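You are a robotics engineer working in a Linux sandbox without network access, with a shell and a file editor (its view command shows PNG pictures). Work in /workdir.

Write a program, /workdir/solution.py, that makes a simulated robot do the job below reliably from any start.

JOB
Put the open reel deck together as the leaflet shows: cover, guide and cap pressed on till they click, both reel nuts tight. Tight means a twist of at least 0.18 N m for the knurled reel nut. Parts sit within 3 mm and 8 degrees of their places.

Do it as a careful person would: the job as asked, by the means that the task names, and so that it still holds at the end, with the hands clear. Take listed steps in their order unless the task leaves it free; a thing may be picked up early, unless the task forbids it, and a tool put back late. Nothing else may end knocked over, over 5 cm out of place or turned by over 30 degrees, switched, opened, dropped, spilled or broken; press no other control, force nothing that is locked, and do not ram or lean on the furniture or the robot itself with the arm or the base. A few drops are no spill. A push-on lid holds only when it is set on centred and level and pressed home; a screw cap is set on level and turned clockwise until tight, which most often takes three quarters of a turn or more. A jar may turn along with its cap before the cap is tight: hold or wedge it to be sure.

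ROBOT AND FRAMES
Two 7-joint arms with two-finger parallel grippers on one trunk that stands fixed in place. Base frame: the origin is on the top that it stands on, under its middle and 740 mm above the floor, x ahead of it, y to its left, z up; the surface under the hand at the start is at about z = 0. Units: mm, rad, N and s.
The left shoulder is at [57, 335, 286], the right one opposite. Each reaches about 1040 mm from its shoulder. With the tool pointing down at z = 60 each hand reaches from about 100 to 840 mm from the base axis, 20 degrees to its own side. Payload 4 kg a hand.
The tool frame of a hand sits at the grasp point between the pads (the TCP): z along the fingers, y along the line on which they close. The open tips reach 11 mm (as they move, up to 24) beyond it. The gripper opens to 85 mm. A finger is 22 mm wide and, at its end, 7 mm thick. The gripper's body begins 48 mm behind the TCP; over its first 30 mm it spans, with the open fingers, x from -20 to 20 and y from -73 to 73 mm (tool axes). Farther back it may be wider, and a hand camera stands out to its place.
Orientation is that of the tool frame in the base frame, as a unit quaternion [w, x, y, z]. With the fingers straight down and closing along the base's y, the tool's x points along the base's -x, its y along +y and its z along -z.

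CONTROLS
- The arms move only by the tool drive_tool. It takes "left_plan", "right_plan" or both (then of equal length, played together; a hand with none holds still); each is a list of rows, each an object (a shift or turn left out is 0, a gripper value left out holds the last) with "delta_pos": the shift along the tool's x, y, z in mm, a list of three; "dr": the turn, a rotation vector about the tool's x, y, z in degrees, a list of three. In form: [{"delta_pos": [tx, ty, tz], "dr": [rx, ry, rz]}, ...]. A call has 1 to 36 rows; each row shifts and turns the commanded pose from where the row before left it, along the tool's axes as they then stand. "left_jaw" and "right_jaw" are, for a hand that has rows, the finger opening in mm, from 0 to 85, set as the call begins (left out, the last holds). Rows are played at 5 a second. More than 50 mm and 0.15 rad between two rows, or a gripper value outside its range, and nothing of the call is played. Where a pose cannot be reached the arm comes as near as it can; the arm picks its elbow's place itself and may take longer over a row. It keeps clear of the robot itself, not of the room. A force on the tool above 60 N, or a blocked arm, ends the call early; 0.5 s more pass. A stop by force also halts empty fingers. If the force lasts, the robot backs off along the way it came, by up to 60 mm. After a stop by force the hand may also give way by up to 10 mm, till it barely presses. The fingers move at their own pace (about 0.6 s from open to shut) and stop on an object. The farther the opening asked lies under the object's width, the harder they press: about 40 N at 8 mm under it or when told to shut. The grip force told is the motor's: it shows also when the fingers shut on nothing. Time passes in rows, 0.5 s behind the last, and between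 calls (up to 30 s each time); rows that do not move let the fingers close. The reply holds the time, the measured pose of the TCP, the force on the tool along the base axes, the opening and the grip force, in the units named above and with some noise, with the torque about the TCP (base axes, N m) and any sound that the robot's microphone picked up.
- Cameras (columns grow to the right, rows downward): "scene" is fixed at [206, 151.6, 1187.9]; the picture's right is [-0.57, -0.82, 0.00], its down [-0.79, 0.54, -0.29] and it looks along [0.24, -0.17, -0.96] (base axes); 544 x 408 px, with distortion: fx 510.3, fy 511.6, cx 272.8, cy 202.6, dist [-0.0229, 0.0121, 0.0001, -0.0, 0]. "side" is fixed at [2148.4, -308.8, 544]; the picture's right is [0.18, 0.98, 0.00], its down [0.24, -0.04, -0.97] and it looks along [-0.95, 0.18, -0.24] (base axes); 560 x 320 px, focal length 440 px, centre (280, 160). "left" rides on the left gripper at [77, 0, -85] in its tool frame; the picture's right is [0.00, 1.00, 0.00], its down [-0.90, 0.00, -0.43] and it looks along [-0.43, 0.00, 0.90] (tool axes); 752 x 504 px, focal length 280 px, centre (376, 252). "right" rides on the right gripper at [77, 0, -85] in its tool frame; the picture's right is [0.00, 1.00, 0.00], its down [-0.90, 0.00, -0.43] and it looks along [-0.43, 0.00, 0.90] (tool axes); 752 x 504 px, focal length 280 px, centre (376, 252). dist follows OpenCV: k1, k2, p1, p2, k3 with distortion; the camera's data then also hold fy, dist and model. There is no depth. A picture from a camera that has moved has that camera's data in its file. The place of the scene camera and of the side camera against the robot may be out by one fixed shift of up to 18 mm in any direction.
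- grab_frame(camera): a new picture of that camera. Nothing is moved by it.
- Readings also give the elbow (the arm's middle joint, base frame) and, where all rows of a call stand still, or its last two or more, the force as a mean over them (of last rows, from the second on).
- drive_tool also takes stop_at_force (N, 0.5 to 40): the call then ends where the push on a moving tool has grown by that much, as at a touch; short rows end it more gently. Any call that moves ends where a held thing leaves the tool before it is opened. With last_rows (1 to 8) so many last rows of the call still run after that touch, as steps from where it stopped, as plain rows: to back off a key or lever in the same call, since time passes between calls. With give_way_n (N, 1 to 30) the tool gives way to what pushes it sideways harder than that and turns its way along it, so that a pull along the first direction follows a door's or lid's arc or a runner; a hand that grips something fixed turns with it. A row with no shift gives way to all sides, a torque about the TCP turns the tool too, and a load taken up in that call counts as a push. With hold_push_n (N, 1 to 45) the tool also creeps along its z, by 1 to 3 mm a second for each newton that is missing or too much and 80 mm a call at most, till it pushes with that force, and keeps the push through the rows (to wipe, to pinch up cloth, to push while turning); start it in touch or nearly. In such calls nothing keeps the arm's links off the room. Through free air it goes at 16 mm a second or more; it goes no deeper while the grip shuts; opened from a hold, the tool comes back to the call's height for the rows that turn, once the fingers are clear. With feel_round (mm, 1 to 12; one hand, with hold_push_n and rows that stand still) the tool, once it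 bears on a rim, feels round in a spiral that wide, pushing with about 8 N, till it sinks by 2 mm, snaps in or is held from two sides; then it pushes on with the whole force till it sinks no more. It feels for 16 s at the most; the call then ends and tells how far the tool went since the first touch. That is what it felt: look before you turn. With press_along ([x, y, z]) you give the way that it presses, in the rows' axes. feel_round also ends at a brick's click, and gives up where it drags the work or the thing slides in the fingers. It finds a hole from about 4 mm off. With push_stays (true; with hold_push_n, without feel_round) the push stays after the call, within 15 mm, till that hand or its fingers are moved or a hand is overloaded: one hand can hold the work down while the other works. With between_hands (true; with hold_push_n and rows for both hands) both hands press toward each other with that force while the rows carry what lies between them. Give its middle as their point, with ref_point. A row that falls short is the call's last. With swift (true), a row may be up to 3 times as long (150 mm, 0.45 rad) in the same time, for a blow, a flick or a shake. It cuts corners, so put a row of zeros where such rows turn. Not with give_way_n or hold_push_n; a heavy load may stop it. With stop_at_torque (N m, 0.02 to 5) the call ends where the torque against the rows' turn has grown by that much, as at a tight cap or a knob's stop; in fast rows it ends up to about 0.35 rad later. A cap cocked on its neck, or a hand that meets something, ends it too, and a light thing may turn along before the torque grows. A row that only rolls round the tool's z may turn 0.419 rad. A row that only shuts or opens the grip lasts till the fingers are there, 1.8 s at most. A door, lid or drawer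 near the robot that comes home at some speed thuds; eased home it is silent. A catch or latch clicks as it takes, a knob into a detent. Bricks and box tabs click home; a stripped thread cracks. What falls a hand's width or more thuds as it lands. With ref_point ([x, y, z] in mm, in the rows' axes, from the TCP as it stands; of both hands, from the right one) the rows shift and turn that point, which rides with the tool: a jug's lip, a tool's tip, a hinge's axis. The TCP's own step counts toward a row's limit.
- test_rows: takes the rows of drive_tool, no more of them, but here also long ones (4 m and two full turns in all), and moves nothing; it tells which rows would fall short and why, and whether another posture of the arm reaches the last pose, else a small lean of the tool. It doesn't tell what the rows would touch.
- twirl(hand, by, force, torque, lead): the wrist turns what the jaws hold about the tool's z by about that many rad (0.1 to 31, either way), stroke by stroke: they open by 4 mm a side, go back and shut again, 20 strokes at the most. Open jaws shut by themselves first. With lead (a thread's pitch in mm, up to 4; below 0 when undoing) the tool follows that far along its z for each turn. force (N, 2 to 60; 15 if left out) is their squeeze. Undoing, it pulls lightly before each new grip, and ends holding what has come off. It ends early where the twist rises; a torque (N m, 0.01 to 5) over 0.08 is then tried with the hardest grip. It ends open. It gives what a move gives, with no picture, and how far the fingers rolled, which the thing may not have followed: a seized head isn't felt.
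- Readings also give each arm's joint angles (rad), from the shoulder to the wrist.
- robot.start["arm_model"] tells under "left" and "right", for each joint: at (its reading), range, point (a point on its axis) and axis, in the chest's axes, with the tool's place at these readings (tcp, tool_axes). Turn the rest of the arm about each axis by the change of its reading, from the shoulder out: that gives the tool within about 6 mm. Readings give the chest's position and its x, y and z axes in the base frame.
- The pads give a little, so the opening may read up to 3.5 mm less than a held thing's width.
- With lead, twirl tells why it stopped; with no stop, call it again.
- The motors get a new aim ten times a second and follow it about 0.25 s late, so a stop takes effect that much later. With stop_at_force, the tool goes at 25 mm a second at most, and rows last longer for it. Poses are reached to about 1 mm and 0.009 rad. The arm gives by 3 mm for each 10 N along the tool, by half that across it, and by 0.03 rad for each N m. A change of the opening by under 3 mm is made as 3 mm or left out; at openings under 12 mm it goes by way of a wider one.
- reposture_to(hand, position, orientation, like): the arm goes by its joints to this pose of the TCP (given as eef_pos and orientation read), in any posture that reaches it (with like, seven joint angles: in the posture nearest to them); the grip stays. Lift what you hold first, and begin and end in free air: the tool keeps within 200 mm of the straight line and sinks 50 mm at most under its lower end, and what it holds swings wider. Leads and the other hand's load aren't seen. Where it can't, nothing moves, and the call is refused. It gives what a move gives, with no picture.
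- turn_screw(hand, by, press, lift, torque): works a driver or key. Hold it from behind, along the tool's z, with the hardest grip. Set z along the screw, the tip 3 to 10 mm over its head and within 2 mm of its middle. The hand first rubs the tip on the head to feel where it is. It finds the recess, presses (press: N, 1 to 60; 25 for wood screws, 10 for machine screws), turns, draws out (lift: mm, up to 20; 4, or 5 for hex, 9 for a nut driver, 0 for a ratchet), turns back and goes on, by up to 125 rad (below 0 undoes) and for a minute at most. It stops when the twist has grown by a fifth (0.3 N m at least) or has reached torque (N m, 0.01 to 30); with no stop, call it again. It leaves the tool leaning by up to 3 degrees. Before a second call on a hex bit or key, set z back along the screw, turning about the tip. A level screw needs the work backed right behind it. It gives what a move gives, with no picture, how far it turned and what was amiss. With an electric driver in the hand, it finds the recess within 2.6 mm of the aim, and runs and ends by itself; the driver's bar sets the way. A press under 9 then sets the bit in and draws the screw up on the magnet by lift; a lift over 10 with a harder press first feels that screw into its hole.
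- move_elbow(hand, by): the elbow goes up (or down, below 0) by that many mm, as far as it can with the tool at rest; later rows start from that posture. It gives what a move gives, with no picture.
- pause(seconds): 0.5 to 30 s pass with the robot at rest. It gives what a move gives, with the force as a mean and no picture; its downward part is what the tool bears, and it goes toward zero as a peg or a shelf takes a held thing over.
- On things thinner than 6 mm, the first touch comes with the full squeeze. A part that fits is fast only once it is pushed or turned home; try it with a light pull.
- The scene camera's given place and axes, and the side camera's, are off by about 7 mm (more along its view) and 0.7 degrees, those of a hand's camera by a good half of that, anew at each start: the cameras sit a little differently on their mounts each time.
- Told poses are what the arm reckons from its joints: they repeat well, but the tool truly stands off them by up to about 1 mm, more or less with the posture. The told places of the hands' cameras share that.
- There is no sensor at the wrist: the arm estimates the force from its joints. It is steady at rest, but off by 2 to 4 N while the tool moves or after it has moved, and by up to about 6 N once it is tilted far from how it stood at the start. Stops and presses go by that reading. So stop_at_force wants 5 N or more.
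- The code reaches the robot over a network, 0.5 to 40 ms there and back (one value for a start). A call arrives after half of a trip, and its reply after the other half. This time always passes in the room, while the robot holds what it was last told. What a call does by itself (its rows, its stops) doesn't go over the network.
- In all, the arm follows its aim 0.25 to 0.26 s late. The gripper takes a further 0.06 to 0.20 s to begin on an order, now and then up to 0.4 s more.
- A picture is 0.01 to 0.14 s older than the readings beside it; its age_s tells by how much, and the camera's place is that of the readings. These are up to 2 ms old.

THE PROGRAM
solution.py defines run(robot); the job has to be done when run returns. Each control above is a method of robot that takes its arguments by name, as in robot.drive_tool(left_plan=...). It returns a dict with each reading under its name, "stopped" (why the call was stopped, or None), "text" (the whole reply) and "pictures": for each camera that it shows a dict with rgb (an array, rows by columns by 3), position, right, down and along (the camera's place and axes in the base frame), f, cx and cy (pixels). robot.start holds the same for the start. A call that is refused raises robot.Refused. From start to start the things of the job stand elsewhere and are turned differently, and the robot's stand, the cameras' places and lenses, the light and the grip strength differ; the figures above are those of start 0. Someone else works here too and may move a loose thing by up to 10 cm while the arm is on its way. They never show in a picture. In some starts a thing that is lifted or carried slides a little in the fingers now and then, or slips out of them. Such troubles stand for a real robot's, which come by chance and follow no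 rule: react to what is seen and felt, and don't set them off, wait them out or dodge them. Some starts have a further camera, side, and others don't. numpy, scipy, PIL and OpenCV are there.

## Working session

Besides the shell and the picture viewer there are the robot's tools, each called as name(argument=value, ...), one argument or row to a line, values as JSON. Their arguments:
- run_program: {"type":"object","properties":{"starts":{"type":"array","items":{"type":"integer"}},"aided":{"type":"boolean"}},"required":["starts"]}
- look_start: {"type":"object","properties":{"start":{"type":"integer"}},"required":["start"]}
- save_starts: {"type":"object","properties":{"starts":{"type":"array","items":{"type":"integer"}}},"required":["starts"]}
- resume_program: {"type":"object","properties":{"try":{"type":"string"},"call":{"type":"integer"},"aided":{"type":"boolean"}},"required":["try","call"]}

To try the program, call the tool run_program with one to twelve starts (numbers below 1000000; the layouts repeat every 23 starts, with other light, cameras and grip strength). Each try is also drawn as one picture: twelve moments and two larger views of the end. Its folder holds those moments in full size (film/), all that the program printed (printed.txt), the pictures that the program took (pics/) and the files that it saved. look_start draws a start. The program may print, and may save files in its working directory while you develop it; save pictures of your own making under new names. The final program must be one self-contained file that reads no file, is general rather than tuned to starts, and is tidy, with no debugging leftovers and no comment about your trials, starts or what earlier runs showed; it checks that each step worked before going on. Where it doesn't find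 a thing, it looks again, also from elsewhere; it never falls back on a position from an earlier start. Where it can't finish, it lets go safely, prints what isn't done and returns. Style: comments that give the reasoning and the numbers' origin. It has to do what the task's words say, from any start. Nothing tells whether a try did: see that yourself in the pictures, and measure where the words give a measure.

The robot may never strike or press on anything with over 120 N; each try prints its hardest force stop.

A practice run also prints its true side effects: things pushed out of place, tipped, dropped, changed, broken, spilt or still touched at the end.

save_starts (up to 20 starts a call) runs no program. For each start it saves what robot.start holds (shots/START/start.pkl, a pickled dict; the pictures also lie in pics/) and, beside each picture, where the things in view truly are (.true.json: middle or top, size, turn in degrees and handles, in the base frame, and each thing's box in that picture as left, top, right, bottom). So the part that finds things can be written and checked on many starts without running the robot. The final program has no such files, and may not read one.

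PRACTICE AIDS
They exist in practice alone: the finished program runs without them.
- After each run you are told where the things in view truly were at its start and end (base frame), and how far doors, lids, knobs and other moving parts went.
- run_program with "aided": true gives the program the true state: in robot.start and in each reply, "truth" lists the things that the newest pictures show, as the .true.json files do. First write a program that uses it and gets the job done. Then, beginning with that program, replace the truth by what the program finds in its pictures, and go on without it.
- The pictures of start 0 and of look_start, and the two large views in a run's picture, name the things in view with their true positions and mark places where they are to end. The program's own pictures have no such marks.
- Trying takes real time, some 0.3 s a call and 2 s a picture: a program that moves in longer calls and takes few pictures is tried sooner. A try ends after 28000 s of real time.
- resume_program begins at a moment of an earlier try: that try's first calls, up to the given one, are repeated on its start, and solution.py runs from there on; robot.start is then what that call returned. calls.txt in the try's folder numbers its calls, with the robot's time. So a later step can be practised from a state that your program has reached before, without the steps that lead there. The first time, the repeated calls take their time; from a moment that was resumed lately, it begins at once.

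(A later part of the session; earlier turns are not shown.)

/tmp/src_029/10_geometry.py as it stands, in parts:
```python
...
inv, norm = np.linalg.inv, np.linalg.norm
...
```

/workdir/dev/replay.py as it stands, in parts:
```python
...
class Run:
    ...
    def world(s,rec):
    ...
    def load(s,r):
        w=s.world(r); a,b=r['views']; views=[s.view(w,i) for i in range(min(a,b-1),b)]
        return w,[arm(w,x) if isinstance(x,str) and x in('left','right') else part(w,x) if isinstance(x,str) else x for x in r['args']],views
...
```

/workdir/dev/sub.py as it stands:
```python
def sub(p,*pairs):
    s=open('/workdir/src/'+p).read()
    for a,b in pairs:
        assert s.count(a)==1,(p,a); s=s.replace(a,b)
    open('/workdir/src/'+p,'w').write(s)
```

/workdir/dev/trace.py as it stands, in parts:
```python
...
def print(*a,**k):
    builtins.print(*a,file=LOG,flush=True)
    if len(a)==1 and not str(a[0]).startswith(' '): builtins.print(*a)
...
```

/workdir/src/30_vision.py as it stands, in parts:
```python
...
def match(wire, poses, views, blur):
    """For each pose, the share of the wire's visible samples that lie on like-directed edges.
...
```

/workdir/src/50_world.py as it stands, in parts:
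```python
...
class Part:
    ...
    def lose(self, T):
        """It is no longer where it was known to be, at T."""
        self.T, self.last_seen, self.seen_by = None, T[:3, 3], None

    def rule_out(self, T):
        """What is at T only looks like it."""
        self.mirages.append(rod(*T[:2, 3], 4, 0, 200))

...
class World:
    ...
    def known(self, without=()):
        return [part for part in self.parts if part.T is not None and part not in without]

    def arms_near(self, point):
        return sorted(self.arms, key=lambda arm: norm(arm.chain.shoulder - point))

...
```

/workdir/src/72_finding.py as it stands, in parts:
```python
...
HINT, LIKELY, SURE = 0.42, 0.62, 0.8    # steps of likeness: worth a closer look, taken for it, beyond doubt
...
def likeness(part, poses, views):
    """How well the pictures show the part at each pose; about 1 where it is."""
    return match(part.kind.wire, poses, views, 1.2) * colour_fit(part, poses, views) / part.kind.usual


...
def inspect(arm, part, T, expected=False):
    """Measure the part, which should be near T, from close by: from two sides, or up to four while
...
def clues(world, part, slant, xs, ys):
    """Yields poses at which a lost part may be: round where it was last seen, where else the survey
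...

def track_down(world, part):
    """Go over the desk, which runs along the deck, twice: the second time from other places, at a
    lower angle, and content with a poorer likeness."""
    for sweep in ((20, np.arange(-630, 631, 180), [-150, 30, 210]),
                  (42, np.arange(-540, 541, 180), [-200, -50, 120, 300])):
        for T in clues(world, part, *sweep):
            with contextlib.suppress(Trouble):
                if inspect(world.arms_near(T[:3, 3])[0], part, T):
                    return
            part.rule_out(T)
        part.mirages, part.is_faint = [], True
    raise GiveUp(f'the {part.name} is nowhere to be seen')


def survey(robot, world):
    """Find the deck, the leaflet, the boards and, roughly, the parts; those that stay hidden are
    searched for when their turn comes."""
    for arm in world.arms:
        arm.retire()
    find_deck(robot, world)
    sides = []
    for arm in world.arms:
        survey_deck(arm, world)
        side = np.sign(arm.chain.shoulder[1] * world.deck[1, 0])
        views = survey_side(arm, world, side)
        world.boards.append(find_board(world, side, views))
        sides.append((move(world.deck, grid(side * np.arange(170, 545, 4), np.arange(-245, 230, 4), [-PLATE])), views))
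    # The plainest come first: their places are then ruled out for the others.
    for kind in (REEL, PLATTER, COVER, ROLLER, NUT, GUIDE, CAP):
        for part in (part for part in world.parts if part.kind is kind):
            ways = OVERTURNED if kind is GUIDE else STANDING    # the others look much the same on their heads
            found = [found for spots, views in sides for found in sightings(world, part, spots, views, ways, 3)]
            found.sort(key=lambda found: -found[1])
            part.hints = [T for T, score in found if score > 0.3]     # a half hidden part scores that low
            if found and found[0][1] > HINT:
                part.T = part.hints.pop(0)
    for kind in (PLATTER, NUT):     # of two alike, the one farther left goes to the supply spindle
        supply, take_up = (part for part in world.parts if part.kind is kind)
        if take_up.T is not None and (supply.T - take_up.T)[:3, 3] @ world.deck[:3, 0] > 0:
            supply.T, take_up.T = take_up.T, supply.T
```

run_program(
  starts=[83,63,101,94,87,200,201,202,203,204,205,206],
  aided=true,
)

```text
start 83: the program ran to its end; ended at 1586 s after 517 calls; force stops 0; side effects: none; picture: runs/031_start83/film.png
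truly, at the start (base frame, mm): open reel deck middle [477.0, 18.0, 53.0], turned 45.0 degrees; reel platter middle [270.0, -397.0, 12.0], turned 119.0 degrees; silver tape reel middle [204.0, -174.0, 50.0], turned 25.0 degrees; reel platter middle [728.0, 20.0, 7.0], turned -90.0 degrees; empty red reel middle [654.0, 279.0, 50.0], turned 65.0 degrees; rubber pinch roller middle [607.0, 215.0, 16.0], turned 86.0 degrees; knurled reel nut middle [281.0, -104.0, 14.0], turned -51.0 degrees; knurled reel nut middle [832.0, 295.0, 9.0], turned 60.0 degrees; roller cap middle [154.0, -296.0, 7.0], turned 159.0 degrees; brass tape guide middle [240.0, -254.0, 18.0], turned 26.0 degrees; head cover middle [704.0, 154.0, 21.0], turned -97.0 degrees; reel deck leaflet middle [254.0, 239.0, 133.0], turned 52.0 degrees; reel board middle [257.0, -227.0, 27.0], turned 45.0 degrees; roller board middle [707.0, 226.0, 27.0], turned 45.0 degrees
truly, at the end (base frame, mm): open reel deck middle [477.0, 18.0, 53.0], turned 45.0 degrees; reel platter middle [387.0, -5.0, 77.0], turned -157.0 degrees; silver tape reel middle [387.0, -5.0, 90.0], turned 164.0 degrees; reel platter middle [500.0, 109.0, 77.0], turned -107.0 degrees; empty red reel middle [501.0, 108.0, 90.0], turned 165.0 degrees; rubber pinch roller middle [579.0, 26.0, 77.0], turned 155.0 degrees; knurled reel nut middle [387.0, -5.0, 104.0], turned 100.0 degrees; knurled reel nut middle [500.0, 108.0, 104.0], turned 116.0 degrees; roller cap middle [579.0, 26.0, 91.0], turned 98.0 degrees; brass tape guide middle [458.0, -84.0, 79.0], turned -28.0 degrees; head cover middle [516.0, -21.0, 80.0], turned 45.0 degrees; blue synth lead middle [624.0, 533.0, 2.0]; reel deck leaflet middle [254.0, 239.0, 133.0],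 turned 52.0 degrees; green synth lead middle [656.0, 566.0, 2.0]
the tape guide has been moved; trying again
The deck is put together.
cpu 178 pics 122

start 63: the program ran to its end; ended at 1292 s after 384 calls; force stops 0; side effects: none; picture: runs/031_start63/film.png
truly, at the start (base frame, mm): open reel deck middle [508.0, 12.0, 53.0], turned 41.0 degrees; reel platter middle [312.0, -120.0, 16.0], turned -99.0 degrees; silver tape reel middle [231.0, -129.0, 50.0], turned 18.0 degrees; reel platter middle [824.0, 365.0, 7.0], turned 34.0 degrees; empty red reel middle [654.0, 279.0, 50.0], turned 65.0 degrees; rubber pinch roller middle [725.0, 336.0, 16.0], turned 30.0 degrees; knurled reel nut middle [364.0, -240.0, 18.0], turned 62.0 degrees; knurled reel nut middle [688.0, 131.0, 18.0], turned 166.0 degrees; roller cap middle [160.0, -92.0, 16.0], turned -74.0 degrees; brass tape guide middle [442.0, -250.0, 18.0], turned 58.0 degrees; head cover middle [900.0, 190.0, 17.0], turned -141.0 degrees; reel board middle [277.0, -188.0, 27.0], turned 38.0 degrees; blue synth lead middle [624.0, 533.0, 2.0]; green synth lead middle [656.0, 566.0, 2.0]; white synth lead middle [689.0, 598.0, 2.0]
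truly, at the end (base frame, mm): open reel deck middle [508.0, 12.0, 53.0], turned 41.0 degrees; reel platter middle [416.0, -5.0, 77.0], turned 115.0 degrees; silver tape reel middle [417.0, -4.0, 90.0], turned 160.0 degrees; reel platter middle [536.0, 101.0, 77.0], turned -10.0 degrees; empty red reel middle [537.0, 101.0, 90.0], turned -79.0 degrees; rubber pinch roller middle [610.0, 14.0, 77.0], turned 173.0 degrees; knurled reel nut middle [416.0, -4.0, 104.0], turned 61.0 degrees; knurled reel nut middle [536.0, 101.0, 104.0], turned -95.0 degrees; roller cap middle [610.0, 14.0, 91.0], turned 40.0 degrees; brass tape guide middle [483.0, -87.0, 79.0], turned -158.0 degrees; head cover middle [544.0, -29.0, 80.0], turned 41.0 degrees; blue synth lead middle [624.0, 533.0, 2.0]; reel deck leaflet middle [267.0, 238.0, 133.0], turned 40.0 degrees; green synth lead middle [656.0, 566.0, 2.0]
The deck is put together.
cpu 132 pics 87

start 101: the program ran to its end; ended at 1299 s after 407 calls; force stops 0; side effects: none; picture: runs/031_start101/film.png
truly, at the start (base frame, mm): open reel deck middle [472.0, 13.0, 53.0], turned 51.0 degrees; reel platter middle [158.0, -296.0, 7.0], turned 161.0 degrees; silver tape reel middle [216.0, -159.0, 50.0], turned 25.0 degrees; reel platter middle [655.0, 376.0, 16.0], turned 30.0 degrees; empty red reel middle [663.0, 291.0, 50.0], turned 67.0 degrees; rubber pinch roller middle [703.0, 131.0, 16.0], turned -9.0 degrees; knurled reel nut middle [125.0, -126.0, 14.0], turned 119.0 degrees; knurled reel nut middle [554.0, 233.0, 9.0], turned -95.0 degrees; roller cap middle [378.0, -228.0, 16.0], turned 137.0 degrees; brass tape guide middle [200.0, -47.0, 14.0], turned -97.0 degrees; head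 cover middle [785.0, 79.0, 20.0], turned -45.0 degrees; reel deck leaflet middle [261.0, 236.0, 133.0], turned 42.0 degrees; reel board middle [269.0, -212.0, 27.0], turned 45.0 degrees; roller board middle [718.0, 240.0, 27.0], turned 47.0 degrees
truly, at the end (base frame, mm): open reel deck middle [472.0, 12.0, 53.0], turned 51.0 degrees; reel platter middle [385.0, -20.0, 77.0], turned 52.0 degrees; silver tape reel middle [385.0, -21.0, 90.0], turned 52.0 degrees; reel platter middle [484.0, 105.0, 77.0], turned 85.0 degrees; empty red reel middle [485.0, 105.0, 90.0], turned 171.0 degrees; rubber pinch roller middle [573.0, 32.0, 77.0], turned 105.0 degrees; knurled reel nut middle [385.0, -20.0, 104.0], turned -67.0 degrees; knurled reel nut middle [484.0, 105.0, 104.0], turned 173.0 degrees; roller cap middle [572.0, 32.0, 91.0], turned -18.0 degrees; brass tape guide middle [464.0, -90.0, 79.0], turned -10.0 degrees; head cover middle [515.0, -22.0, 80.0], turned -129.0 degrees; blue synth lead middle [624.0, 533.0, 2.0]; reel deck leaflet middle [261.0, 236.0, 133.0], turned 42.0 degrees; green synth lead middle [656.0, 566.0, 2.0]
The deck is put together.
cpu 125 pics 90

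start 94: the program ran to its end; ended at 1313 s after 427 calls; force stops 0; side effects: none; picture: runs/031_start94/film.png
truly, at the start (base frame, mm): open reel deck middle [465.0, 3.0, 53.0], turned 44.0 degrees; reel platter middle [313.0, -191.0, 16.0], turned 88.0 degrees; silver tape reel middle [195.0, -171.0, 50.0], turned 25.0 degrees; reel platter middle [871.0, 291.0, 7.0], turned 100.0 degrees; empty red reel middle [654.0, 279.0, 50.0], turned 65.0 degrees; rubber pinch roller middle [631.0, 175.0, 16.0], turned -170.0 degrees; knurled reel nut middle [474.0, -233.0, 9.0], turned 110.0 degrees; knurled reel nut middle [584.0, 342.0, 9.0], turned 19.0 degrees; roller cap middle [232.0, -339.0, 16.0], turned 135.0 degrees; brass tape guide middle [281.0, -429.0, 9.0], turned -169.0 degrees; head cover middle [810.0, 140.0, 21.0], turned -156.0 degrees; reel board middle [248.0, -224.0, 27.0], turned 45.0 degrees; reel deck leaflet middle [237.0, 261.0, 133.0], turned 49.0 degrees
truly, at the end (base frame, mm): open reel deck middle [465.0, 3.0, 53.0], turned 44.0 degrees; reel platter middle [313.0, -191.0, 16.0], turned 88.0 degrees; silver tape reel middle [195.0, -171.0, 50.0], turned 25.0 degrees; reel platter middle [871.0, 291.0, 7.0], turned 100.0 degrees; empty red reel middle [654.0, 279.0, 50.0], turned 65.0 degrees; rubber pinch roller middle [566.0, 10.0, 77.0], turned -96.0 degrees; knurled reel nut middle [474.0, -233.0, 9.0], turned 110.0 degrees; knurled reel nut middle [584.0, 342.0, 9.0], turned 19.0 degrees; roller cap middle [232.0, -339.0, 16.0], turned 135.0 degrees; brass tape guide middle [281.0, -429.0, 9.0], turned -169.0 degrees; head cover middle [503.0, -37.0, 80.0], turned -136.0 degrees; reel deck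 leaflet middle [252.0, 255.0, 133.0], turned 46.0 degrees; blue synth lead middle [624.0, 533.0, 2.0]; green synth lead middle [656.0, 566.0, 2.0]
the tape guide is nowhere to be seen
Not done: tape guide, roller cap, supply platter, take-up platter, silver reel, red reel, supply nut, take-up nut
cpu 250 pics 144

start 87: the program ran to its end; ended at 1305 s after 405 calls; force stops 0; side effects: none; picture: runs/031_start87/film.png
truly, at the start (base frame, mm): open reel deck middle [496.0, 20.0, 53.0], turned 48.0 degrees; reel platter middle [144.0, -188.0, 16.0], turned 58.0 degrees; silver tape reel middle [225.0, -169.0, 50.0], turned 25.0 degrees; reel platter middle [808.0, 260.0, 16.0], turned -144.0 degrees; empty red reel middle [674.0, 274.0, 50.0], turned 63.0 degrees; rubber pinch roller middle [809.0, 169.0, 16.0], turned -140.0 degrees; knurled reel nut middle [169.0, -369.0, 9.0], turned -116.0 degrees; knurled reel nut middle [593.0, 234.0, 18.0], turned 69.0 degrees; roller cap middle [244.0, -306.0, 16.0], turned -106.0 degrees; brass tape guide middle [380.0, -164.0, 12.0], turned -51.0 degrees; head cover middle [759.0, 328.0, 20.0], turned 81.0 degrees; reel deck leaflet middle [269.0, 265.0, 133.0], turned 39.0 degrees; reel board middle [278.0, -222.0, 27.0], turned 45.0 degrees; roller board middle [724.0, 219.0, 27.0], turned 43.0 degrees
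truly, at the end (base frame, mm): open reel deck middle [496.0, 20.0, 53.0], turned 48.0 degrees; reel platter middle [408.0, -8.0, 77.0], turned 3.0 degrees; silver tape reel middle [407.0, -7.0, 90.0], turned 48.0 degrees; reel platter middle [514.0, 111.0, 77.0], turned 159.0 degrees; empty red reel middle [515.0, 111.0, 90.0], turned -73.0 degrees; rubber pinch roller middle [598.0, 34.0, 77.0], turned -92.0 degrees; knurled reel nut middle [407.0, -7.0, 104.0], turned -141.0 degrees; knurled reel nut middle [515.0, 111.0, 104.0], turned -23.0 degrees; roller cap middle [598.0, 33.0, 91.0], turned -153.0 degrees; brass tape guide middle [482.0, -82.0, 79.0], turned -106.0 degrees; head cover middle [537.0, -17.0, 80.0], turned -132.0 degrees; reel deck leaflet middle [269.0, 265.0, 133.0], turned 39.0 degrees; blue synth lead middle [624.0, 533.0, 2.0]; green synth lead middle [656.0, 566.0, 2.0]
the tape guide left the fingers; trying again
The deck is put together.
cpu 128 pics 95

start 200: the program ran to its end; ended at 1389 s after 427 calls; force stops 0; side effects: none; picture: runs/031_start200/film.png
truly, at the start (base frame, mm): open reel deck middle [500.0, 16.0, 53.0], turned 48.0 degrees; reel platter middle [119.0, -175.0, 16.0], turned 67.0 degrees; silver tape reel middle [198.0, -150.0, 50.0], turned 25.0 degrees; reel platter middle [635.0, 352.0, 16.0], turned 154.0 degrees; empty red reel middle [654.0, 279.0, 50.0], turned 65.0 degrees; rubber pinch roller middle [903.0, 283.0, 7.0], turned 169.0 degrees; knurled reel nut middle [257.0, -319.0, 18.0], turned -19.0 degrees; knurled reel nut middle [724.0, 116.0, 18.0], turned 95.0 degrees; roller cap middle [283.0, -102.0, 16.0], turned 89.0 degrees; brass tape guide middle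 [389.0, -172.0, 9.0], turned -67.0 degrees; head cover middle [834.0, 139.0, 21.0], turned -74.0 degrees; reel deck leaflet middle [234.0, 226.0, 133.0], turned 56.0 degrees; reel board middle [251.0, -203.0, 27.0], turned 45.0 degrees; roller board middle [707.0, 226.0, 27.0], turned 45.0 degrees; blue synth plug middle [697.0, 442.0, 7.0], turned 45.0 degrees; blue synth plug middle [715.0, 460.0, 7.0], turned 45.0 degrees
truly, at the end (base frame, mm): open reel deck middle [500.0, 16.0, 53.0], turned 48.0 degrees; reel platter middle [411.0, -11.0, 77.0], turned 106.0 degrees; silver tape reel middle [410.0, -11.0, 90.0], turned 47.0 degrees; reel platter middle [518.0, 107.0, 77.0], turned -126.0 degrees; empty red reel middle [518.0, 108.0, 90.0], turned 168.0 degrees; rubber pinch roller middle [601.0, 30.0, 77.0], turned -150.0 degrees; knurled reel nut middle [411.0, -11.0, 104.0], turned -106.0 degrees; knurled reel nut middle [518.0, 107.0, 104.0], turned -174.0 degrees; roller cap middle [601.0, 29.0, 91.0], turned -131.0 degrees; brass tape guide middle [486.0, -86.0, 79.0], turned 106.0 degrees; head cover middle [541.0, -21.0, 80.0], turned 48.0 degrees; blue synth lead middle [624.0, 533.0, 2.0]; green synth lead middle [656.0, 566.0, 2.0]; reel deck leaflet middle [234.0, 226.0, 133.0], turned 56.0 degrees
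the head cover left the fingers; trying again
The deck is put together.
cpu 145 pics 96

start 201: the program ran to its end; ended at 1249 s after 382 calls; force stops 0; side effects: none; picture: runs/031_start201/film.png
truly, at the start (base frame, mm): open reel deck middle [508.0, 12.0, 53.0], turned 41.0 degrees; reel platter middle [312.0, -120.0, 16.0], turned -99.0 degrees; silver tape reel middle [231.0, -129.0, 50.0], turned 18.0 degrees; reel platter middle [824.0, 365.0, 7.0], turned 34.0 degrees; empty red reel middle [654.0, 279.0, 50.0], turned 65.0 degrees; rubber pinch roller middle [725.0, 336.0, 16.0], turned 30.0 degrees; knurled reel nut middle [364.0, -240.0, 18.0], turned 62.0 degrees; knurled reel nut middle [688.0, 131.0, 18.0], turned 166.0 degrees; brass tape guide middle [442.0, -250.0, 18.0], turned 58.0 degrees; head cover middle [900.0, 190.0, 17.0], turned -141.0 degrees; reel board middle [277.0, -188.0, 27.0], turned 38.0 degrees; blue synth lead middle [624.0, 533.0, 2.0]
truly, at the end (base frame, mm): open reel deck middle [508.0, 12.0, 53.0], turned 41.0 degrees; reel platter middle [416.0, -4.0, 77.0], turned 110.0 degrees; silver tape reel middle [417.0, -4.0, 90.0], turned 161.0 degrees; reel platter middle [537.0, 101.0, 77.0], turned 15.0 degrees; empty red reel middle [537.0, 101.0, 90.0], turned 161.0 degrees; rubber pinch roller middle [610.0, 15.0, 77.0], turned 172.0 degrees; knurled reel nut middle [416.0, -5.0, 104.0], turned -126.0 degrees; knurled reel nut middle [536.0, 101.0, 104.0], turned -115.0 degrees; roller cap middle [610.0, 14.0, 91.0], turned 3.0 degrees; brass tape guide middle [483.0, -87.0, 79.0], turned 118.0 degrees; head cover middle [544.0, -29.0, 80.0], turned 41.0 degrees; blue synth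 lead middle [624.0, 533.0, 2.0]; reel deck leaflet middle [267.0, 238.0, 133.0], turned 40.0 degrees; green synth lead middle [656.0, 566.0, 2.0]
The deck is put together.
cpu 117 pics 84

start 202: the program ran to its end; ended at 1419 s after 455 calls; force stops 0; side effects: none; picture: runs/031_start202/film.png
truly, at the start (base frame, mm): open reel deck middle [496.0, 20.0, 53.0], turned 48.0 degrees; reel platter middle [144.0, -188.0, 16.0], turned 58.0 degrees; silver tape reel middle [225.0, -169.0, 50.0], turned 25.0 degrees; reel platter middle [808.0, 260.0, 16.0], turned -144.0 degrees; empty red reel middle [674.0, 274.0, 50.0], turned 63.0 degrees; rubber pinch roller middle [809.0, 169.0, 16.0], turned -140.0 degrees; knurled reel nut middle [169.0, -369.0, 9.0], turned -116.0 degrees; knurled reel nut middle [593.0, 234.0, 18.0], turned 69.0 degrees; roller cap middle [244.0, -306.0, 16.0], turned -106.0 degrees; brass tape guide middle [380.0, -164.0, 12.0], turned -51.0 degrees; head cover middle [759.0, 328.0, 20.0], turned 81.0 degrees; blue synth lead middle [624.0, 533.0, 2.0]; green synth lead middle [656.0, 566.0, 2.0]; reel board middle [278.0, -222.0, 27.0], turned 45.0 degrees; white synth lead middle [689.0, 598.0, 2.0]; blue synth plug middle [697.0, 442.0, 7.0], turned 45.0 degrees
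truly, at the end (base frame, mm): open reel deck middle [496.0, 20.0, 53.0], turned 48.0 degrees; reel platter middle [408.0, -7.0, 77.0], turned -1.0 degrees; silver tape reel middle [407.0, -7.0, 90.0], turned 48.0 degrees; reel platter middle [515.0, 111.0, 77.0], turned 7.0 degrees; empty red reel middle [515.0, 111.0, 90.0], turned 48.0 degrees; rubber pinch roller middle [597.0, 33.0, 77.0], turned -51.0 degrees; knurled reel nut middle [407.0, -7.0, 104.0], turned -139.0 degrees; knurled reel nut middle [515.0, 111.0, 104.0], turned -157.0 degrees; roller cap middle [598.0, 33.0, 91.0], turned 1.0 degrees; brass tape guide middle [482.0, -82.0, 79.0], turned 59.0 degrees; head cover middle [537.0, -17.0, 80.0], turned -132.0 degrees; reel deck leaflet middle [269.0, 265.0, 133.0], turned 39.0 degrees; blue synth lead middle [624.0, 533.0, 2.0]; green synth lead middle [656.0, 566.0, 2.0]
the pinch roller is not where it was; trying again
the tape guide left the fingers; trying again
The deck is put together.
cpu 141 pics 105

start 203: the program ran to its end; ended at 1340 s after 420 calls; force stops 0; side effects: none; picture: runs/031_start203/film.png
truly, at the start (base frame, mm): open reel deck middle [511.0, 12.0, 53.0], turned 47.0 degrees; reel platter middle [152.0, -124.0, 16.0], turned 99.0 degrees; silver tape reel middle [229.0, -129.0, 50.0], turned 24.0 degrees; reel platter middle [760.0, 262.0, 16.0], turned 170.0 degrees; empty red reel middle [654.0, 279.0, 50.0], turned 65.0 degrees; rubber pinch roller middle [825.0, 323.0, 7.0], turned -73.0 degrees; knurled reel nut middle [286.0, -307.0, 18.0], turned -71.0 degrees; knurled reel nut middle [689.0, 141.0, 18.0], turned 146.0 degrees; roller cap middle [333.0, -107.0, 16.0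], turned 5.0 degrees; brass tape guide middle [325.0, -341.0, 18.0], turned 0.0 degrees; head cover middle [907.0, 241.0, 12.0], turned 116.0 degrees; reel board middle [280.0, -183.0, 27.0], turned 44.0 degrees; blue synth lead middle [624.0, 533.0, 2.0]; green synth lead middle [656.0, 566.0, 2.0]; white synth lead middle [689.0, 598.0, 2.0]
truly, at the end (base frame, mm): open reel deck middle [511.0, 12.0, 53.0], turned 47.0 degrees; reel platter middle [422.0, -15.0, 77.0], turned -119.0 degrees; silver tape reel middle [421.0, -15.0, 90.0], turned 47.0 degrees; reel platter middle [529.0, 103.0, 77.0], turned 176.0 degrees; empty red reel middle [530.0, 103.0, 90.0], turned 167.0 degrees; rubber pinch roller middle [612.0, 25.0, 77.0], turned -43.0 degrees; knurled reel nut middle [421.0, -14.0, 104.0], turned 178.0 degrees; knurled reel nut middle [530.0, 103.0, 104.0], turned -84.0 degrees; roller cap middle [612.0, 24.0, 91.0], turned -46.0 degrees; brass tape guide middle [496.0, -90.0, 79.0], turned 49.0 degrees; head cover middle [551.0, -25.0, 80.0], turned -133.0 degrees; blue synth lead middle [624.0, 533.0, 2.0]; reel deck leaflet middle [251.0, 241.0, 133.0], turned 39.0 degrees; green synth lead middle [656.0, 566.0, 2.0]
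the take-up nut has been moved; trying again
The deck is put together.
cpu 139 pics 100

start 204: the simulator could not run this start; take another

start 205: the program ran to its end; ended at 1240 s after 384 calls; force stops 0; side effects: none; picture: runs/031_start205/film.png
truly, at the start (base frame, mm): open reel deck middle [509.0, 19.0, 53.0], turned 46.0 degrees; reel platter middle [213.0, -315.0, 16.0], turned -111.0 degrees; silver tape reel middle [206.0, -170.0, 50.0], turned 25.0 degrees; reel platter middle [782.0, 359.0, 7.0], turned -9.0 degrees; empty red reel middle [654.0, 279.0, 50.0], turned 65.0 degrees; rubber pinch roller middle [774.0, 100.0, 16.0], turned 20.0 degrees; knurled reel nut middle [289.0, -63.0, 9.0], turned 128.0 degrees; knurled reel nut middle [858.0, 138.0, 9.0], turned -162.0 degrees; roller cap middle [300.0, -297.0, 16.0], turned -126.0 degrees; brass tape guide middle [404.0, -296.0, 18.0], turned -145.0 degrees; head cover middle [661.0, 351.0, 21.0], turned -172.0 degrees; reel deck leaflet middle [247.0, 235.0, 133.0], turned 50.0 degrees; reel board middle [259.0, -223.0, 27.0], turned 45.0 degrees; roller board middle [707.0, 226.0, 27.0], turned 45.0 degrees; blue synth plug middle [697.0, 442.0, 7.0], turned 45.0 degrees; blue synth plug middle [715.0, 460.0, 7.0], turned 45.0 degrees
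truly, at the end (base frame, mm): open reel deck middle [509.0, 19.0, 53.0], turned 46.0 degrees; reel platter middle [419.0, -6.0, 77.0], turned -50.0 degrees; silver tape reel middle [419.0, -5.0, 90.0], turned 46.0 degrees; reel platter middle [530.0, 110.0, 77.0], turned -38.0 degrees; empty red reel middle [530.0, 110.0, 90.0], turned 46.0 degrees; rubber pinch roller middle [611.0, 30.0, 77.0], turned 37.0 degrees; knurled reel nut middle [419.0, -6.0, 104.0], turned -84.0 degrees; knurled reel nut middle [529.0, 110.0, 104.0], turned 37.0 degrees; roller cap middle [611.0, 30.0, 91.0], turned 35.0 degrees; brass tape guide middle [492.0, -83.0, 79.0], turned -144.0 degrees; head cover middle [549.0, -19.0, 80.0], turned -134.0 degrees; blue synth lead middle [624.0, 533.0, 2.0]; reel deck leaflet middle [247.0, 235.0, 133.0], turned 50.0 degrees; green synth lead middle [656.0, 566.0, 2.0]
The deck is put together.
cpu 117 pics 84

start 206: the program ran to its end; ended at 1378 s after 442 calls; force stops 0; side effects: none; picture: runs/031_start206/film.png
truly, at the start (base frame, mm): open reel deck middle [489.0, 27.0, 53.0], turned 50.0 degrees; reel platter middle [258.0, -336.0, 14.0], turned 171.0 degrees; silver tape reel middle [212.0, -149.0, 50.0], turned 26.0 degrees; reel platter middle [778.0, 321.0, 12.0], turned 34.0 degrees; empty red reel middle [654.0, 279.0, 50.0], turned 65.0 degrees; rubber pinch roller middle [890.0, 172.0, 7.0], turned 92.0 degrees; knurled reel nut middle [221.0, -85.0, 18.0], turned -50.0 degrees; knurled reel nut middle [722.0, 128.0, 18.0], turned -78.0 degrees; roller cap middle [152.0, -301.0, 7.0], turned -66.0 degrees; brass tape guide middle [344.0, -122.0, 12.0], turned 137.0 degrees; head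 cover middle [781.0, 65.0, 19.0], turned -92.0 degrees; reel deck leaflet middle [223.0, 235.0, 133.0], turned 39.0 degrees; reel board middle [266.0, -201.0, 27.0], turned 46.0 degrees; roller board middle [707.0, 226.0, 27.0], turned 45.0 degrees
truly, at the end (base frame, mm): open reel deck middle [489.0, 27.0, 53.0], turned 50.0 degrees; reel platter middle [401.0, -4.0, 77.0], turned -167.0 degrees; silver tape reel middle [401.0, -3.0, 90.0], turned 50.0 degrees; reel platter middle [503.0, 119.0, 77.0], turned 146.0 degrees; empty red reel middle [502.0, 119.0, 90.0], turned 170.0 degrees; rubber pinch roller middle [589.0, 45.0, 77.0], turned 130.0 degrees; knurled reel nut middle [401.0, -4.0, 104.0], turned -73.0 degrees; knurled reel nut middle [503.0, 119.0, 104.0], turned 32.0 degrees; roller cap middle [589.0, 45.0, 91.0], turned -144.0 degrees; brass tape guide middle [479.0, -76.0, 79.0], turned -140.0 degrees; head cover middle [531.0, -8.0, 80.0], turned 50.0 degrees; blue synth lead middle [624.0, 533.0, 2.0]; reel deck leaflet middle [223.0, 235.0, 133.0], turned 39.0 degrees; green synth lead middle [656.0, 566.0, 2.0]
The deck is put together.
cpu 130 pics 96
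```

```bash
cd /workdir; grep -n "guide" runs/031_start94/log.txt | cut -c1-170 | head -50; echo; grep -n "guide" runs/029_start94/log.txt | cut -c1-170 | head
```

```text
17:  search tape guide [ 215.3 -250.9] [0.2, 0.2, 0.16] true-est [ 273.8 -201.7   -2.8] tilt 0 #20 cpu 1
18:  search tape guide [726.5 242.6] [0.1, 0.07, 0.05] true-est [-436.1 -905.5   -3.4] tilt 0 #20 cpu 1
21:survey missing ['tape guide'] t94 #20 cpu 76
38:  search tape guide [465.3   0.7] [0.28, 0.05] true-est [-282.2 -436.6  -84.2] tilt 0 #34 cpu 2
39:  search tape guide [508.8  85. ] [0.25, 0.1] true-est [-283.4 -448.5  -83.5] tilt 0 #36 cpu 2
40:  search tape guide [379.8 -40.6] [0.22, 0.21, 0.19, 0.19, 0.16] true-est [ -92.2 -411.5  -69.7] tilt 0 #38 cpu 2
41:  search tape guide [634.3 -44. ] [0.27] true-est [-295.7 -439.5  -86.6] tilt 0 #40 cpu 2
42:  search tape guide [ 505.4 -169.6] [0.22, 0.16, 0.15, 0.13, 0.13] true-est [-130.7 -165.1  -10.8] tilt 0 #42 cpu 2
43:  search tape guide [254.2  88.3] [0.16, 0.12, 0.12] true-est [  -5.7 -425.1  -73.3] tilt 0 #44 cpu 2
44:  search tape guide [383.2 213.9] [0.26, 0.13, 0.11] true-est [-189.  -539.3  -73.2] tilt 0 #46 cpu 2
45:  search tape guide [ 250.9 -166.2] [0.26, 0.24, 0.16, 0.13, 0.13] true-est [  35.9 -282.8  -13.8] tilt 0 #48 cpu 3
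46:  search tape guide [637.7 210.5] [0.24, 0.23, 0.17, 0.11, 0.03] true-est [-327.1 -763.6  -14.7] tilt 0 #50 cpu 3
47:  search tape guide [ 376.4 -295.1] [0.66, 0.15, 0.14, 0.12, 0.1] true-est [ -8.1 -23.6 -20.7] tilt 0 #52 cpu 3
48:  inspect r tape guide False [0.34] n2 true-est [ -8.1 -23.6 -20.7] tilt 0 t428 #54
49:  search tape guide [763.3  81.6] [0.1, 0.09, 0.08, 0.06, 0.06] true-est [-576.6 -601.5  -13.2] tilt 0 #56 cpu 3
50:  search tape guide [125.3 -37.2] [0.29, 0.17, 0.15, 0.14, 0.11] true-est [  76.9 -307.3  -11.3] tilt 0 #58 cpu 3
51:  search tape guide [512.1 339.5] [0.23, 0.15, 0.15, 0.13, 0.12] true-est [-292.  -763.3  -16.3] tilt 0 #60 cpu 3
52:  search tape guide [ 121.9 -291.8] [0.22, 0.19, 0.14, 0.1, 0.09] true-est [ 264.  -203.6   -0.6] tilt 0 #62 cpu 3
53:  search tape guide [766.7 336.1] [0.23, 0.16, 0.15, 0.11, 0.11] true-est [-395.3 -819.2  -12.2] tilt 0 #64 cpu 3
54:  search tape guide [ 247.5 -420.7] [0.61, 0.12] true-est [  0.2  -0.9 -17.5] tilt 0 #66 cpu 3
55:  inspect r tape guide False [0.43] n4 true-est [  0.2  -0.9 -17.5] tilt 0 t583 #70
56:  search tape guide [892.3 207.2] [0.16, 0.11, 0.05, 0.05, 0.04] true-est [-486.5 -637.2  -13.6] tilt 0 #72 cpu 3
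57:  search tape guide [641.1 465.1] [0.36, 0.15, 0.14, 0.12, 0.1] true-est [-309.5 -769.9  -21.9] tilt 0 #75 cpu 3
58:  search tape guide [  -7.1 -417.3] [0.13, 0.12, 0.12, 0.1, 0.1] true-est [ 347.1 -103.3   -4.7] tilt 0 #77 cpu 1
59:  search tape guide [895.6 461.7] [0.04, 0.03, 0.03, 0.03, 0.03] true-est [-611.2 -764.   -13.6] tilt 0 #79 cpu 2
60:  search tape guide [ 118.5 -546.3] [0.22, 0.18, 0.12] true-est [224.6  37.3  -3.5] tilt 0 #81 cpu 1
61:  search tape guide [1021.2  332.7] [0.13, 0.04, 0.04, 0.03] true-est [-607.2 -728.9  -15.8] tilt 0 #83 cpu 2
62:  search tape guide [770.1 590.7] [0.2, 0.09, 0.07, 0.04, 0.01] true-est [-441.1 -908.5   -2.7] tilt 0 #85 cpu 1
63:  search tape guide [465.3   0.7] [0.27, 0.12, 0.03, 0.02] true-est [-289.9 -446.5  -89.3] tilt 0 #87 cpu 2
64:  search tape guide [500.1 -35.1] [0.31, 0.31, 0.04] true-est [-291.9 -425.5  -88.3] tilt 0 #89 cpu 2
65:  search tape guide [381.5  86.7] [0.15, 0.15, 0.13, 0.12, 0.11] true-est [-117.5 -405.2  -75.2] tilt 0 #91 cpu 2
66:  search tape guide [ 371.1 -160.7] [0.24, 0.2, 0.14, 0.13, 0.13] true-est [  29.  -259.5  -15.9] tilt 0 #93 cpu 3
67:  search tape guide [629.1  90.4] [0.37, 0.26, 0.24, 0.22, 0.12] true-est [-282.1 -456.8  -78.7] tilt 0 #95 cpu 3
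68:  search tape guide [ 604.8 -142.6] [0.22, 0.21, 0.19, 0.17, 0.17] true-est [-223.2 -355.   -77.1] tilt 0 #97 cpu 3
69:  search tape guide [252.5 -38.9] [0.29, 0.24, 0.21, 0.19, 0.17] true-est [  76.5 -308.1  -18.5] tilt 0 #99 cpu 3
70:  search tape guide [510.5 212.2] [0.23, 0.2, 0.2, 0.19, 0.17] true-est [-226.8 -539.8  -74.1] tilt 0 #101 cpu 3
71:  search tape guide [ 475.8 -268.2] [0.41, 0.23, 0.2, 0.19, 0.18] true-est [-192.3 -197.9    0. ] tilt 0 #103 cpu 3
72:  search tape guide [733.7 -17. ] [0.12, 0.12, 0.12, 0.12, 0.11] true-est [-386.2 -477.6   -4.4] tilt 0 #105 cpu 2
73:  search tape guide [255.9 215.6] [0.0, 0.0, 0.0, 0.0] true-est [ -64.5 -544.4   -3. ] tilt 0 #107 cpu 2
74:  search tape guide [127.  90.] [0.03, 0.01, 0.01] true-est [  95.3 -382.    -5.1] tilt 0 #109 cpu 2
75:  search tape guide [384.9 341.2] [0.01, 0.0] true-est [-229.4 -716.8   -8.3] tilt 0 #111 cpu 2
76:  search tape guide [ 242.2 -286.3] [0.45, 0.24, 0.23, 0.19, 0.09] true-est [ -7.6 -16.2 -12.9] tilt 0 #113 cpu 2
77:  inspect r tape guide False [0.34] n2 true-est [ -7.6 -16.2 -12.9] tilt 0 t1008 #115
78:  search tape guide [758. 216.] [0.13, 0.11, 0.11, 0.11, 0.1] true-est [-388.3 -750.4  -13.1] tilt 0 #117 cpu 2
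79:  search tape guide [ 123.6 -164.5] [0.26, 0.22, 0.12, 0.11, 0.1] true-est [  81.1 -308.1  -12.6] tilt 0 #119 cpu 3
80:  search tape guide [639.4 337.8] [0.19, 0.19, 0.14, 0.14, 0.13] true-est [-299.6 -781.3  -13.5] tilt 0 #121 cpu 3
81:  search tape guide [ 346.8 -393.8] [0.29, 0.25, 0.18, 0.16, 0.14] true-est [-12.5  -8.2 -11.3] tilt 0 #123 cpu 3
82:  search tape guide [862.7 108.6] [0.21, 0.13, 0.13, 0.11, 0.07] true-est [-480.8 -518.   -15.6] tilt 0 #125 cpu 3
83:  search tape guide [513.8 466.8] [0.2, 0.09] true-est [-310.4 -786.3  -13.9] tilt 0 #128 cpu 2
84:  search tape guide [ 113.2 -411.9] [0.12, 0.11, 0.1, 0.09, 0.09] true-est [278.1 -77.6  -3.4] tilt 0 #130 cpu 3

17:  search tape guide [ 215.2 -251. ] [1.06] true-est [ 0.  -1.2 -1.2] tilt 0 #20 cpu 1
18:  search tape guide [727.  242.2] [0.09, 0.05, 0.04] true-est [-439.9 -905.2    0.4] tilt 0 #20 cpu 1
53:  inspect r tape guide True [1.18] n2 shift 1.1 tilt 0 hole 1.4 true-est [ 0.6 -0.6 -0.5] tilt 0 t424 #44
54:tape guide: right seat pitch 15 w 24/40 cost 4
59:  inspect r tape guide True [1.18] n2 shift 0.5 tilt 0 hole -1.2 true-est [ 1.3 -1.2  0.3] tilt 0 t467 #48
```

```bash
cd /workdir; head -22 runs/031_start94/log.txt | cut -c1-150;  head -22 runs/029_start94/log.txt | grep nut | cut -c1-150; python3 - <<'EOF'
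import pickle,numpy as np
D=pickle.load(open('/workdir/runs/031_start94/trace.pkl','rb'))
for T,f,l,s in D['rec'][-1]['state']['parts']: print(None if T is None else T[:3,3].round(1),f)
EOF
```

```text
  search silver reel [ 215.3 -250.9] [1.08] true-est [ 0.9 -1.2 -0. ] tilt 0 #20 cpu 12
  search silver reel [726.5 242.6] [0.17, 0.13, 0.13] true-est [-458.3 -458.1   35.2] tilt 0 #20 cpu 13
  search red reel [ 215.3 -250.9] [0.03] true-est [617.4 481.2  37.4] tilt 0 #20 cpu 3
  search red reel [726.5 242.6] [1.0] true-est [0.6 0.8 0.4] tilt 0 #20 cpu 4
  search supply platter [ 215.3 -250.9] [1.09, 0.09, 0.09] true-est [ 0.8 -1.3 -0.1] tilt 0 #20 cpu 1
  search supply platter [726.5 242.6] [0.98, 0.07] true-est [1.5 1.1 0.3] tilt 0 #20 cpu 1
  search take-up platter [ 215.3 -250.9] [0.09, 0.09, 0.06] true-est [116.   15.   -0.1] tilt 0 #20 cpu 1
  search take-up platter [726.5 242.6] [0.98, 0.07] true-est [1.5 1.1 0.3] tilt 0 #20 cpu 1
  search head cover [ 215.3 -250.9] [0.27, 0.18, 0.17] true-est [578.5 652.1   9.3] tilt 0 #20 cpu 9
  search head cover [726.5 242.6] [0.99, 0.24, 0.14] true-est [ 0.5  1.1 -0.5] tilt 0 #20 cpu 8
  search pinch roller [ 215.3 -250.9] [0.11, 0.1, 0.09] true-est [407.2 364.8  -0.7] tilt 0 #20 cpu 1
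  search pinch roller [726.5 242.6] [0.91, 0.24, 0.07] true-est [ 0.8  1.3 -0.3] tilt 0 #20 cpu 1
  search supply nut [ 215.3 -250.9] [0.44, 0.24, 0.19] true-est [193.1 196.7   0.2] tilt 0 #20 cpu 1
  search supply nut [726.5 242.6] [0.7, 0.2, 0.15] true-est [ 0.6  1.7 -0. ] tilt 0 #20 cpu 1
  search take-up nut [ 215.3 -250.9] [0.44, 0.24, 0.19] true-est [193.1 196.7   0.2] tilt 0 #20 cpu 1
  search take-up nut [726.5 242.6] [0.21, 0.17, 0.13] true-est [-272.2  166.7   -7.6] tilt 0 #20 cpu 1
  search tape guide [ 215.3 -250.9] [0.2, 0.2, 0.16] true-est [ 273.8 -201.7   -2.8] tilt 0 #20 cpu 1
  search tape guide [726.5 242.6] [0.1, 0.07, 0.05] true-est [-436.1 -905.5   -3.4] tilt 0 #20 cpu 1
  search roller cap [ 215.3 -250.9] [0.86, 0.42, 0.3] true-est [ 0.6 -0.9 -0.2] tilt 0 #20 cpu 1
  search roller cap [726.5 242.6] [0.31, 0.22, 0.17] true-est [-508.1 -788.9    9.4] tilt 0 #20 cpu 1
survey missing ['tape guide'] t94 #20 cpu 76
  inspect l head cover True [0.98] n2 shift 0.8 tilt 0 hole -3.4 true-est [-0.1  0.9  0. ] tilt 0 t180 #22
  search supply nut [ 215.2 -251. ] [0.42, 0.27, 0.24] true-est [192.9 196.7   0. ] tilt 0 #20 cpu 1
  search supply nut [727.  242.2] [0.76, 0.2, 0.14] true-est [ 0.6  1.3 -0.3] tilt 0 #20 cpu 1
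  search take-up nut [ 215.2 -251. ] [0.42, 0.27, 0.24] true-est [192.9 196.7   0. ] tilt 0 #20 cpu 1
  search take-up nut [727.  242.2] [0.18, 0.16, 0.15] true-est [-273.   166.4   -8.5] tilt 0 #20 cpu 1
survey missing ['take-up nut'] t95 #20 cpu 80
[502.1 -37.2  80.5] True
[565.3   9.3  77.8] True
None False
[ 231.4 -338.1   16.2] False
[ 312.2 -189.7   16.1] False
[869.5 289.9   6.7] False
[ 194.1 -169.8   50. ] False
[652.9 279.   50.5] False
[ 280.9 -429.7    8.8] False
[583.4 340.3   9. ] False
```

```bash
cd /workdir; cat > /tmp/e.py <<'EOF'
exec(open('dev/sub.py').read())
sub('72_finding.py',
('''def track_down(world, part):
    """Go over the desk, which runs along the deck, twice: the second time from other places, at a
    lower angle, and content with a poorer likeness."""
''','''def follow_up(world, part, poses):
    """Look closely at one of poses after the other; returns whether the part has been found."""
    for T in poses:
        with contextlib.suppress(Trouble):
            if inspect(world.arms_near(T[:3, 3])[0], part, T):
                return True
        part.rule_out(T)
    return False


def track_down(world, part):
    """Go over the desk, which runs along the deck, twice: the second time from other places, at a
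    lower angle, and content with a poorer likeness. In between, the parts known only from afar are
    looked at closely, for this one may have been taken for one of them."""
'''),
('''        for T in clues(world, part, *sweep):
            with contextlib.suppress(Trouble):
                if inspect(world.arms_near(T[:3, 3])[0], part, T):
                    return
            part.rule_out(T)
        part.mirages, part.is_faint = [], True
''','''        if follow_up(world, part, clues(world, part, *sweep)):
            return
        part.mirages, part.is_faint = [], True
        for other in world.known():
            if other.seen_by is None and not other.fitted and not follow_up(world, other, [other.T]):
                other.lose(other.T)
'''),
('''            if found and found[0][1] > HINT:
                part.T = part.hints.pop(0)
''','''            if found and found[0][1] > LIKELY:
                part.T = part.hints.pop(0)
    for part in world.parts:
        if part.T is None:
            follow_up(world, part, part.hints)
            part.hints = []
'''))
EOF
python3 /tmp/e.py; grep -h "search" runs/03*/log.txt runs/029*/log.txt | grep "#20 " | python3 -c "
import sys,re,collections,numpy as np
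D=collections.defaultdict(list)
for l in sys.stdin:
    m=re.match(r'  search (.*?) \[.*?\] \[(.*?)\] true-est \[(.*?)\]',l)
    if m and m[2]:
        e=np.linalg.norm([float(x) for x in m[3].split()]); D[m[1].split()[-1],e<8].append(float(m[2].split(',')[0]))
for k in sorted(D): print(k,len(D[k]),sorted(D[k])[:6] if k[1] else sorted(D[k])[-6:])
"; sed -n '/^def inspect/,/^def take_stock/p' src/72_finding.py | head -16
```

```text
('cap', np.False_) 23 [0.44, 0.44, 0.44, 0.46, 0.48, 0.57]
('cap', np.True_) 23 [0.6, 0.61, 0.66, 0.71, 0.75, 0.76]
('cover', np.False_) 23 [0.19, 0.19, 0.19, 0.2, 0.27, 0.28]
('cover', np.True_) 23 [0.8, 0.82, 0.82, 0.91, 0.92, 0.95]
('guide', np.False_) 24 [0.26, 0.28, 0.3, 0.33, 0.36, 0.37]
('guide', np.True_) 22 [0.65, 0.66, 0.68, 0.71, 0.71, 0.74]
('nut', np.False_) 27 [0.35, 0.38, 0.42, 0.42, 0.44, 0.44]
('nut', np.True_) 65 [0.61, 0.61, 0.67, 0.67, 0.68, 0.68]
('platter', np.False_) 23 [0.19, 0.23, 0.24, 0.25, 0.27, 0.28]
('platter', np.True_) 69 [0.83, 0.83, 0.84, 0.84, 0.86, 0.86]
('reel', np.False_) 46 [0.18, 0.18, 0.18, 0.18, 0.2, 0.2]
('reel', np.True_) 46 [0.87, 0.93, 0.94, 1.0, 1.0, 1.01]
('roller', np.False_) 23 [0.37, 0.37, 0.37, 0.39, 0.41, 0.43]
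('roller', np.True_) 23 [0.75, 0.91, 0.94, 0.95, 0.96, 0.96]
def inspect(arm, part, T, expected=False):
    """Measure the part, which should be near T, from close by: from two sides, or up to four while
    there is doubt. Returns whether it is there; just where it is expected, a hint of it will do."""
    world, kind, views, origin = arm.world, part.kind, [], T[:3, 3]
    one_ended = kind in (COVER, GUIDE, CAP)
    for count in range(1, 5):
        doubted_end = T[:3, 2] if count > 2 and one_ended else None
        views.append(arm.look_at(T[:3, 3], 230 if kind is REEL else 175, views, slant=30, along=doubted_end))
        if count == 1:
            continue
        found, score = (sightings(world, part, disc(T[:3, 3], 14, 2), views, FALLEN) + [(None, 0)])[0]
        if score < HINT:
            if count == 2 and T is part.T:      # it was known to be here, so it gets a third look
                continue
            return False
        T = settled(kind, found, views)
```

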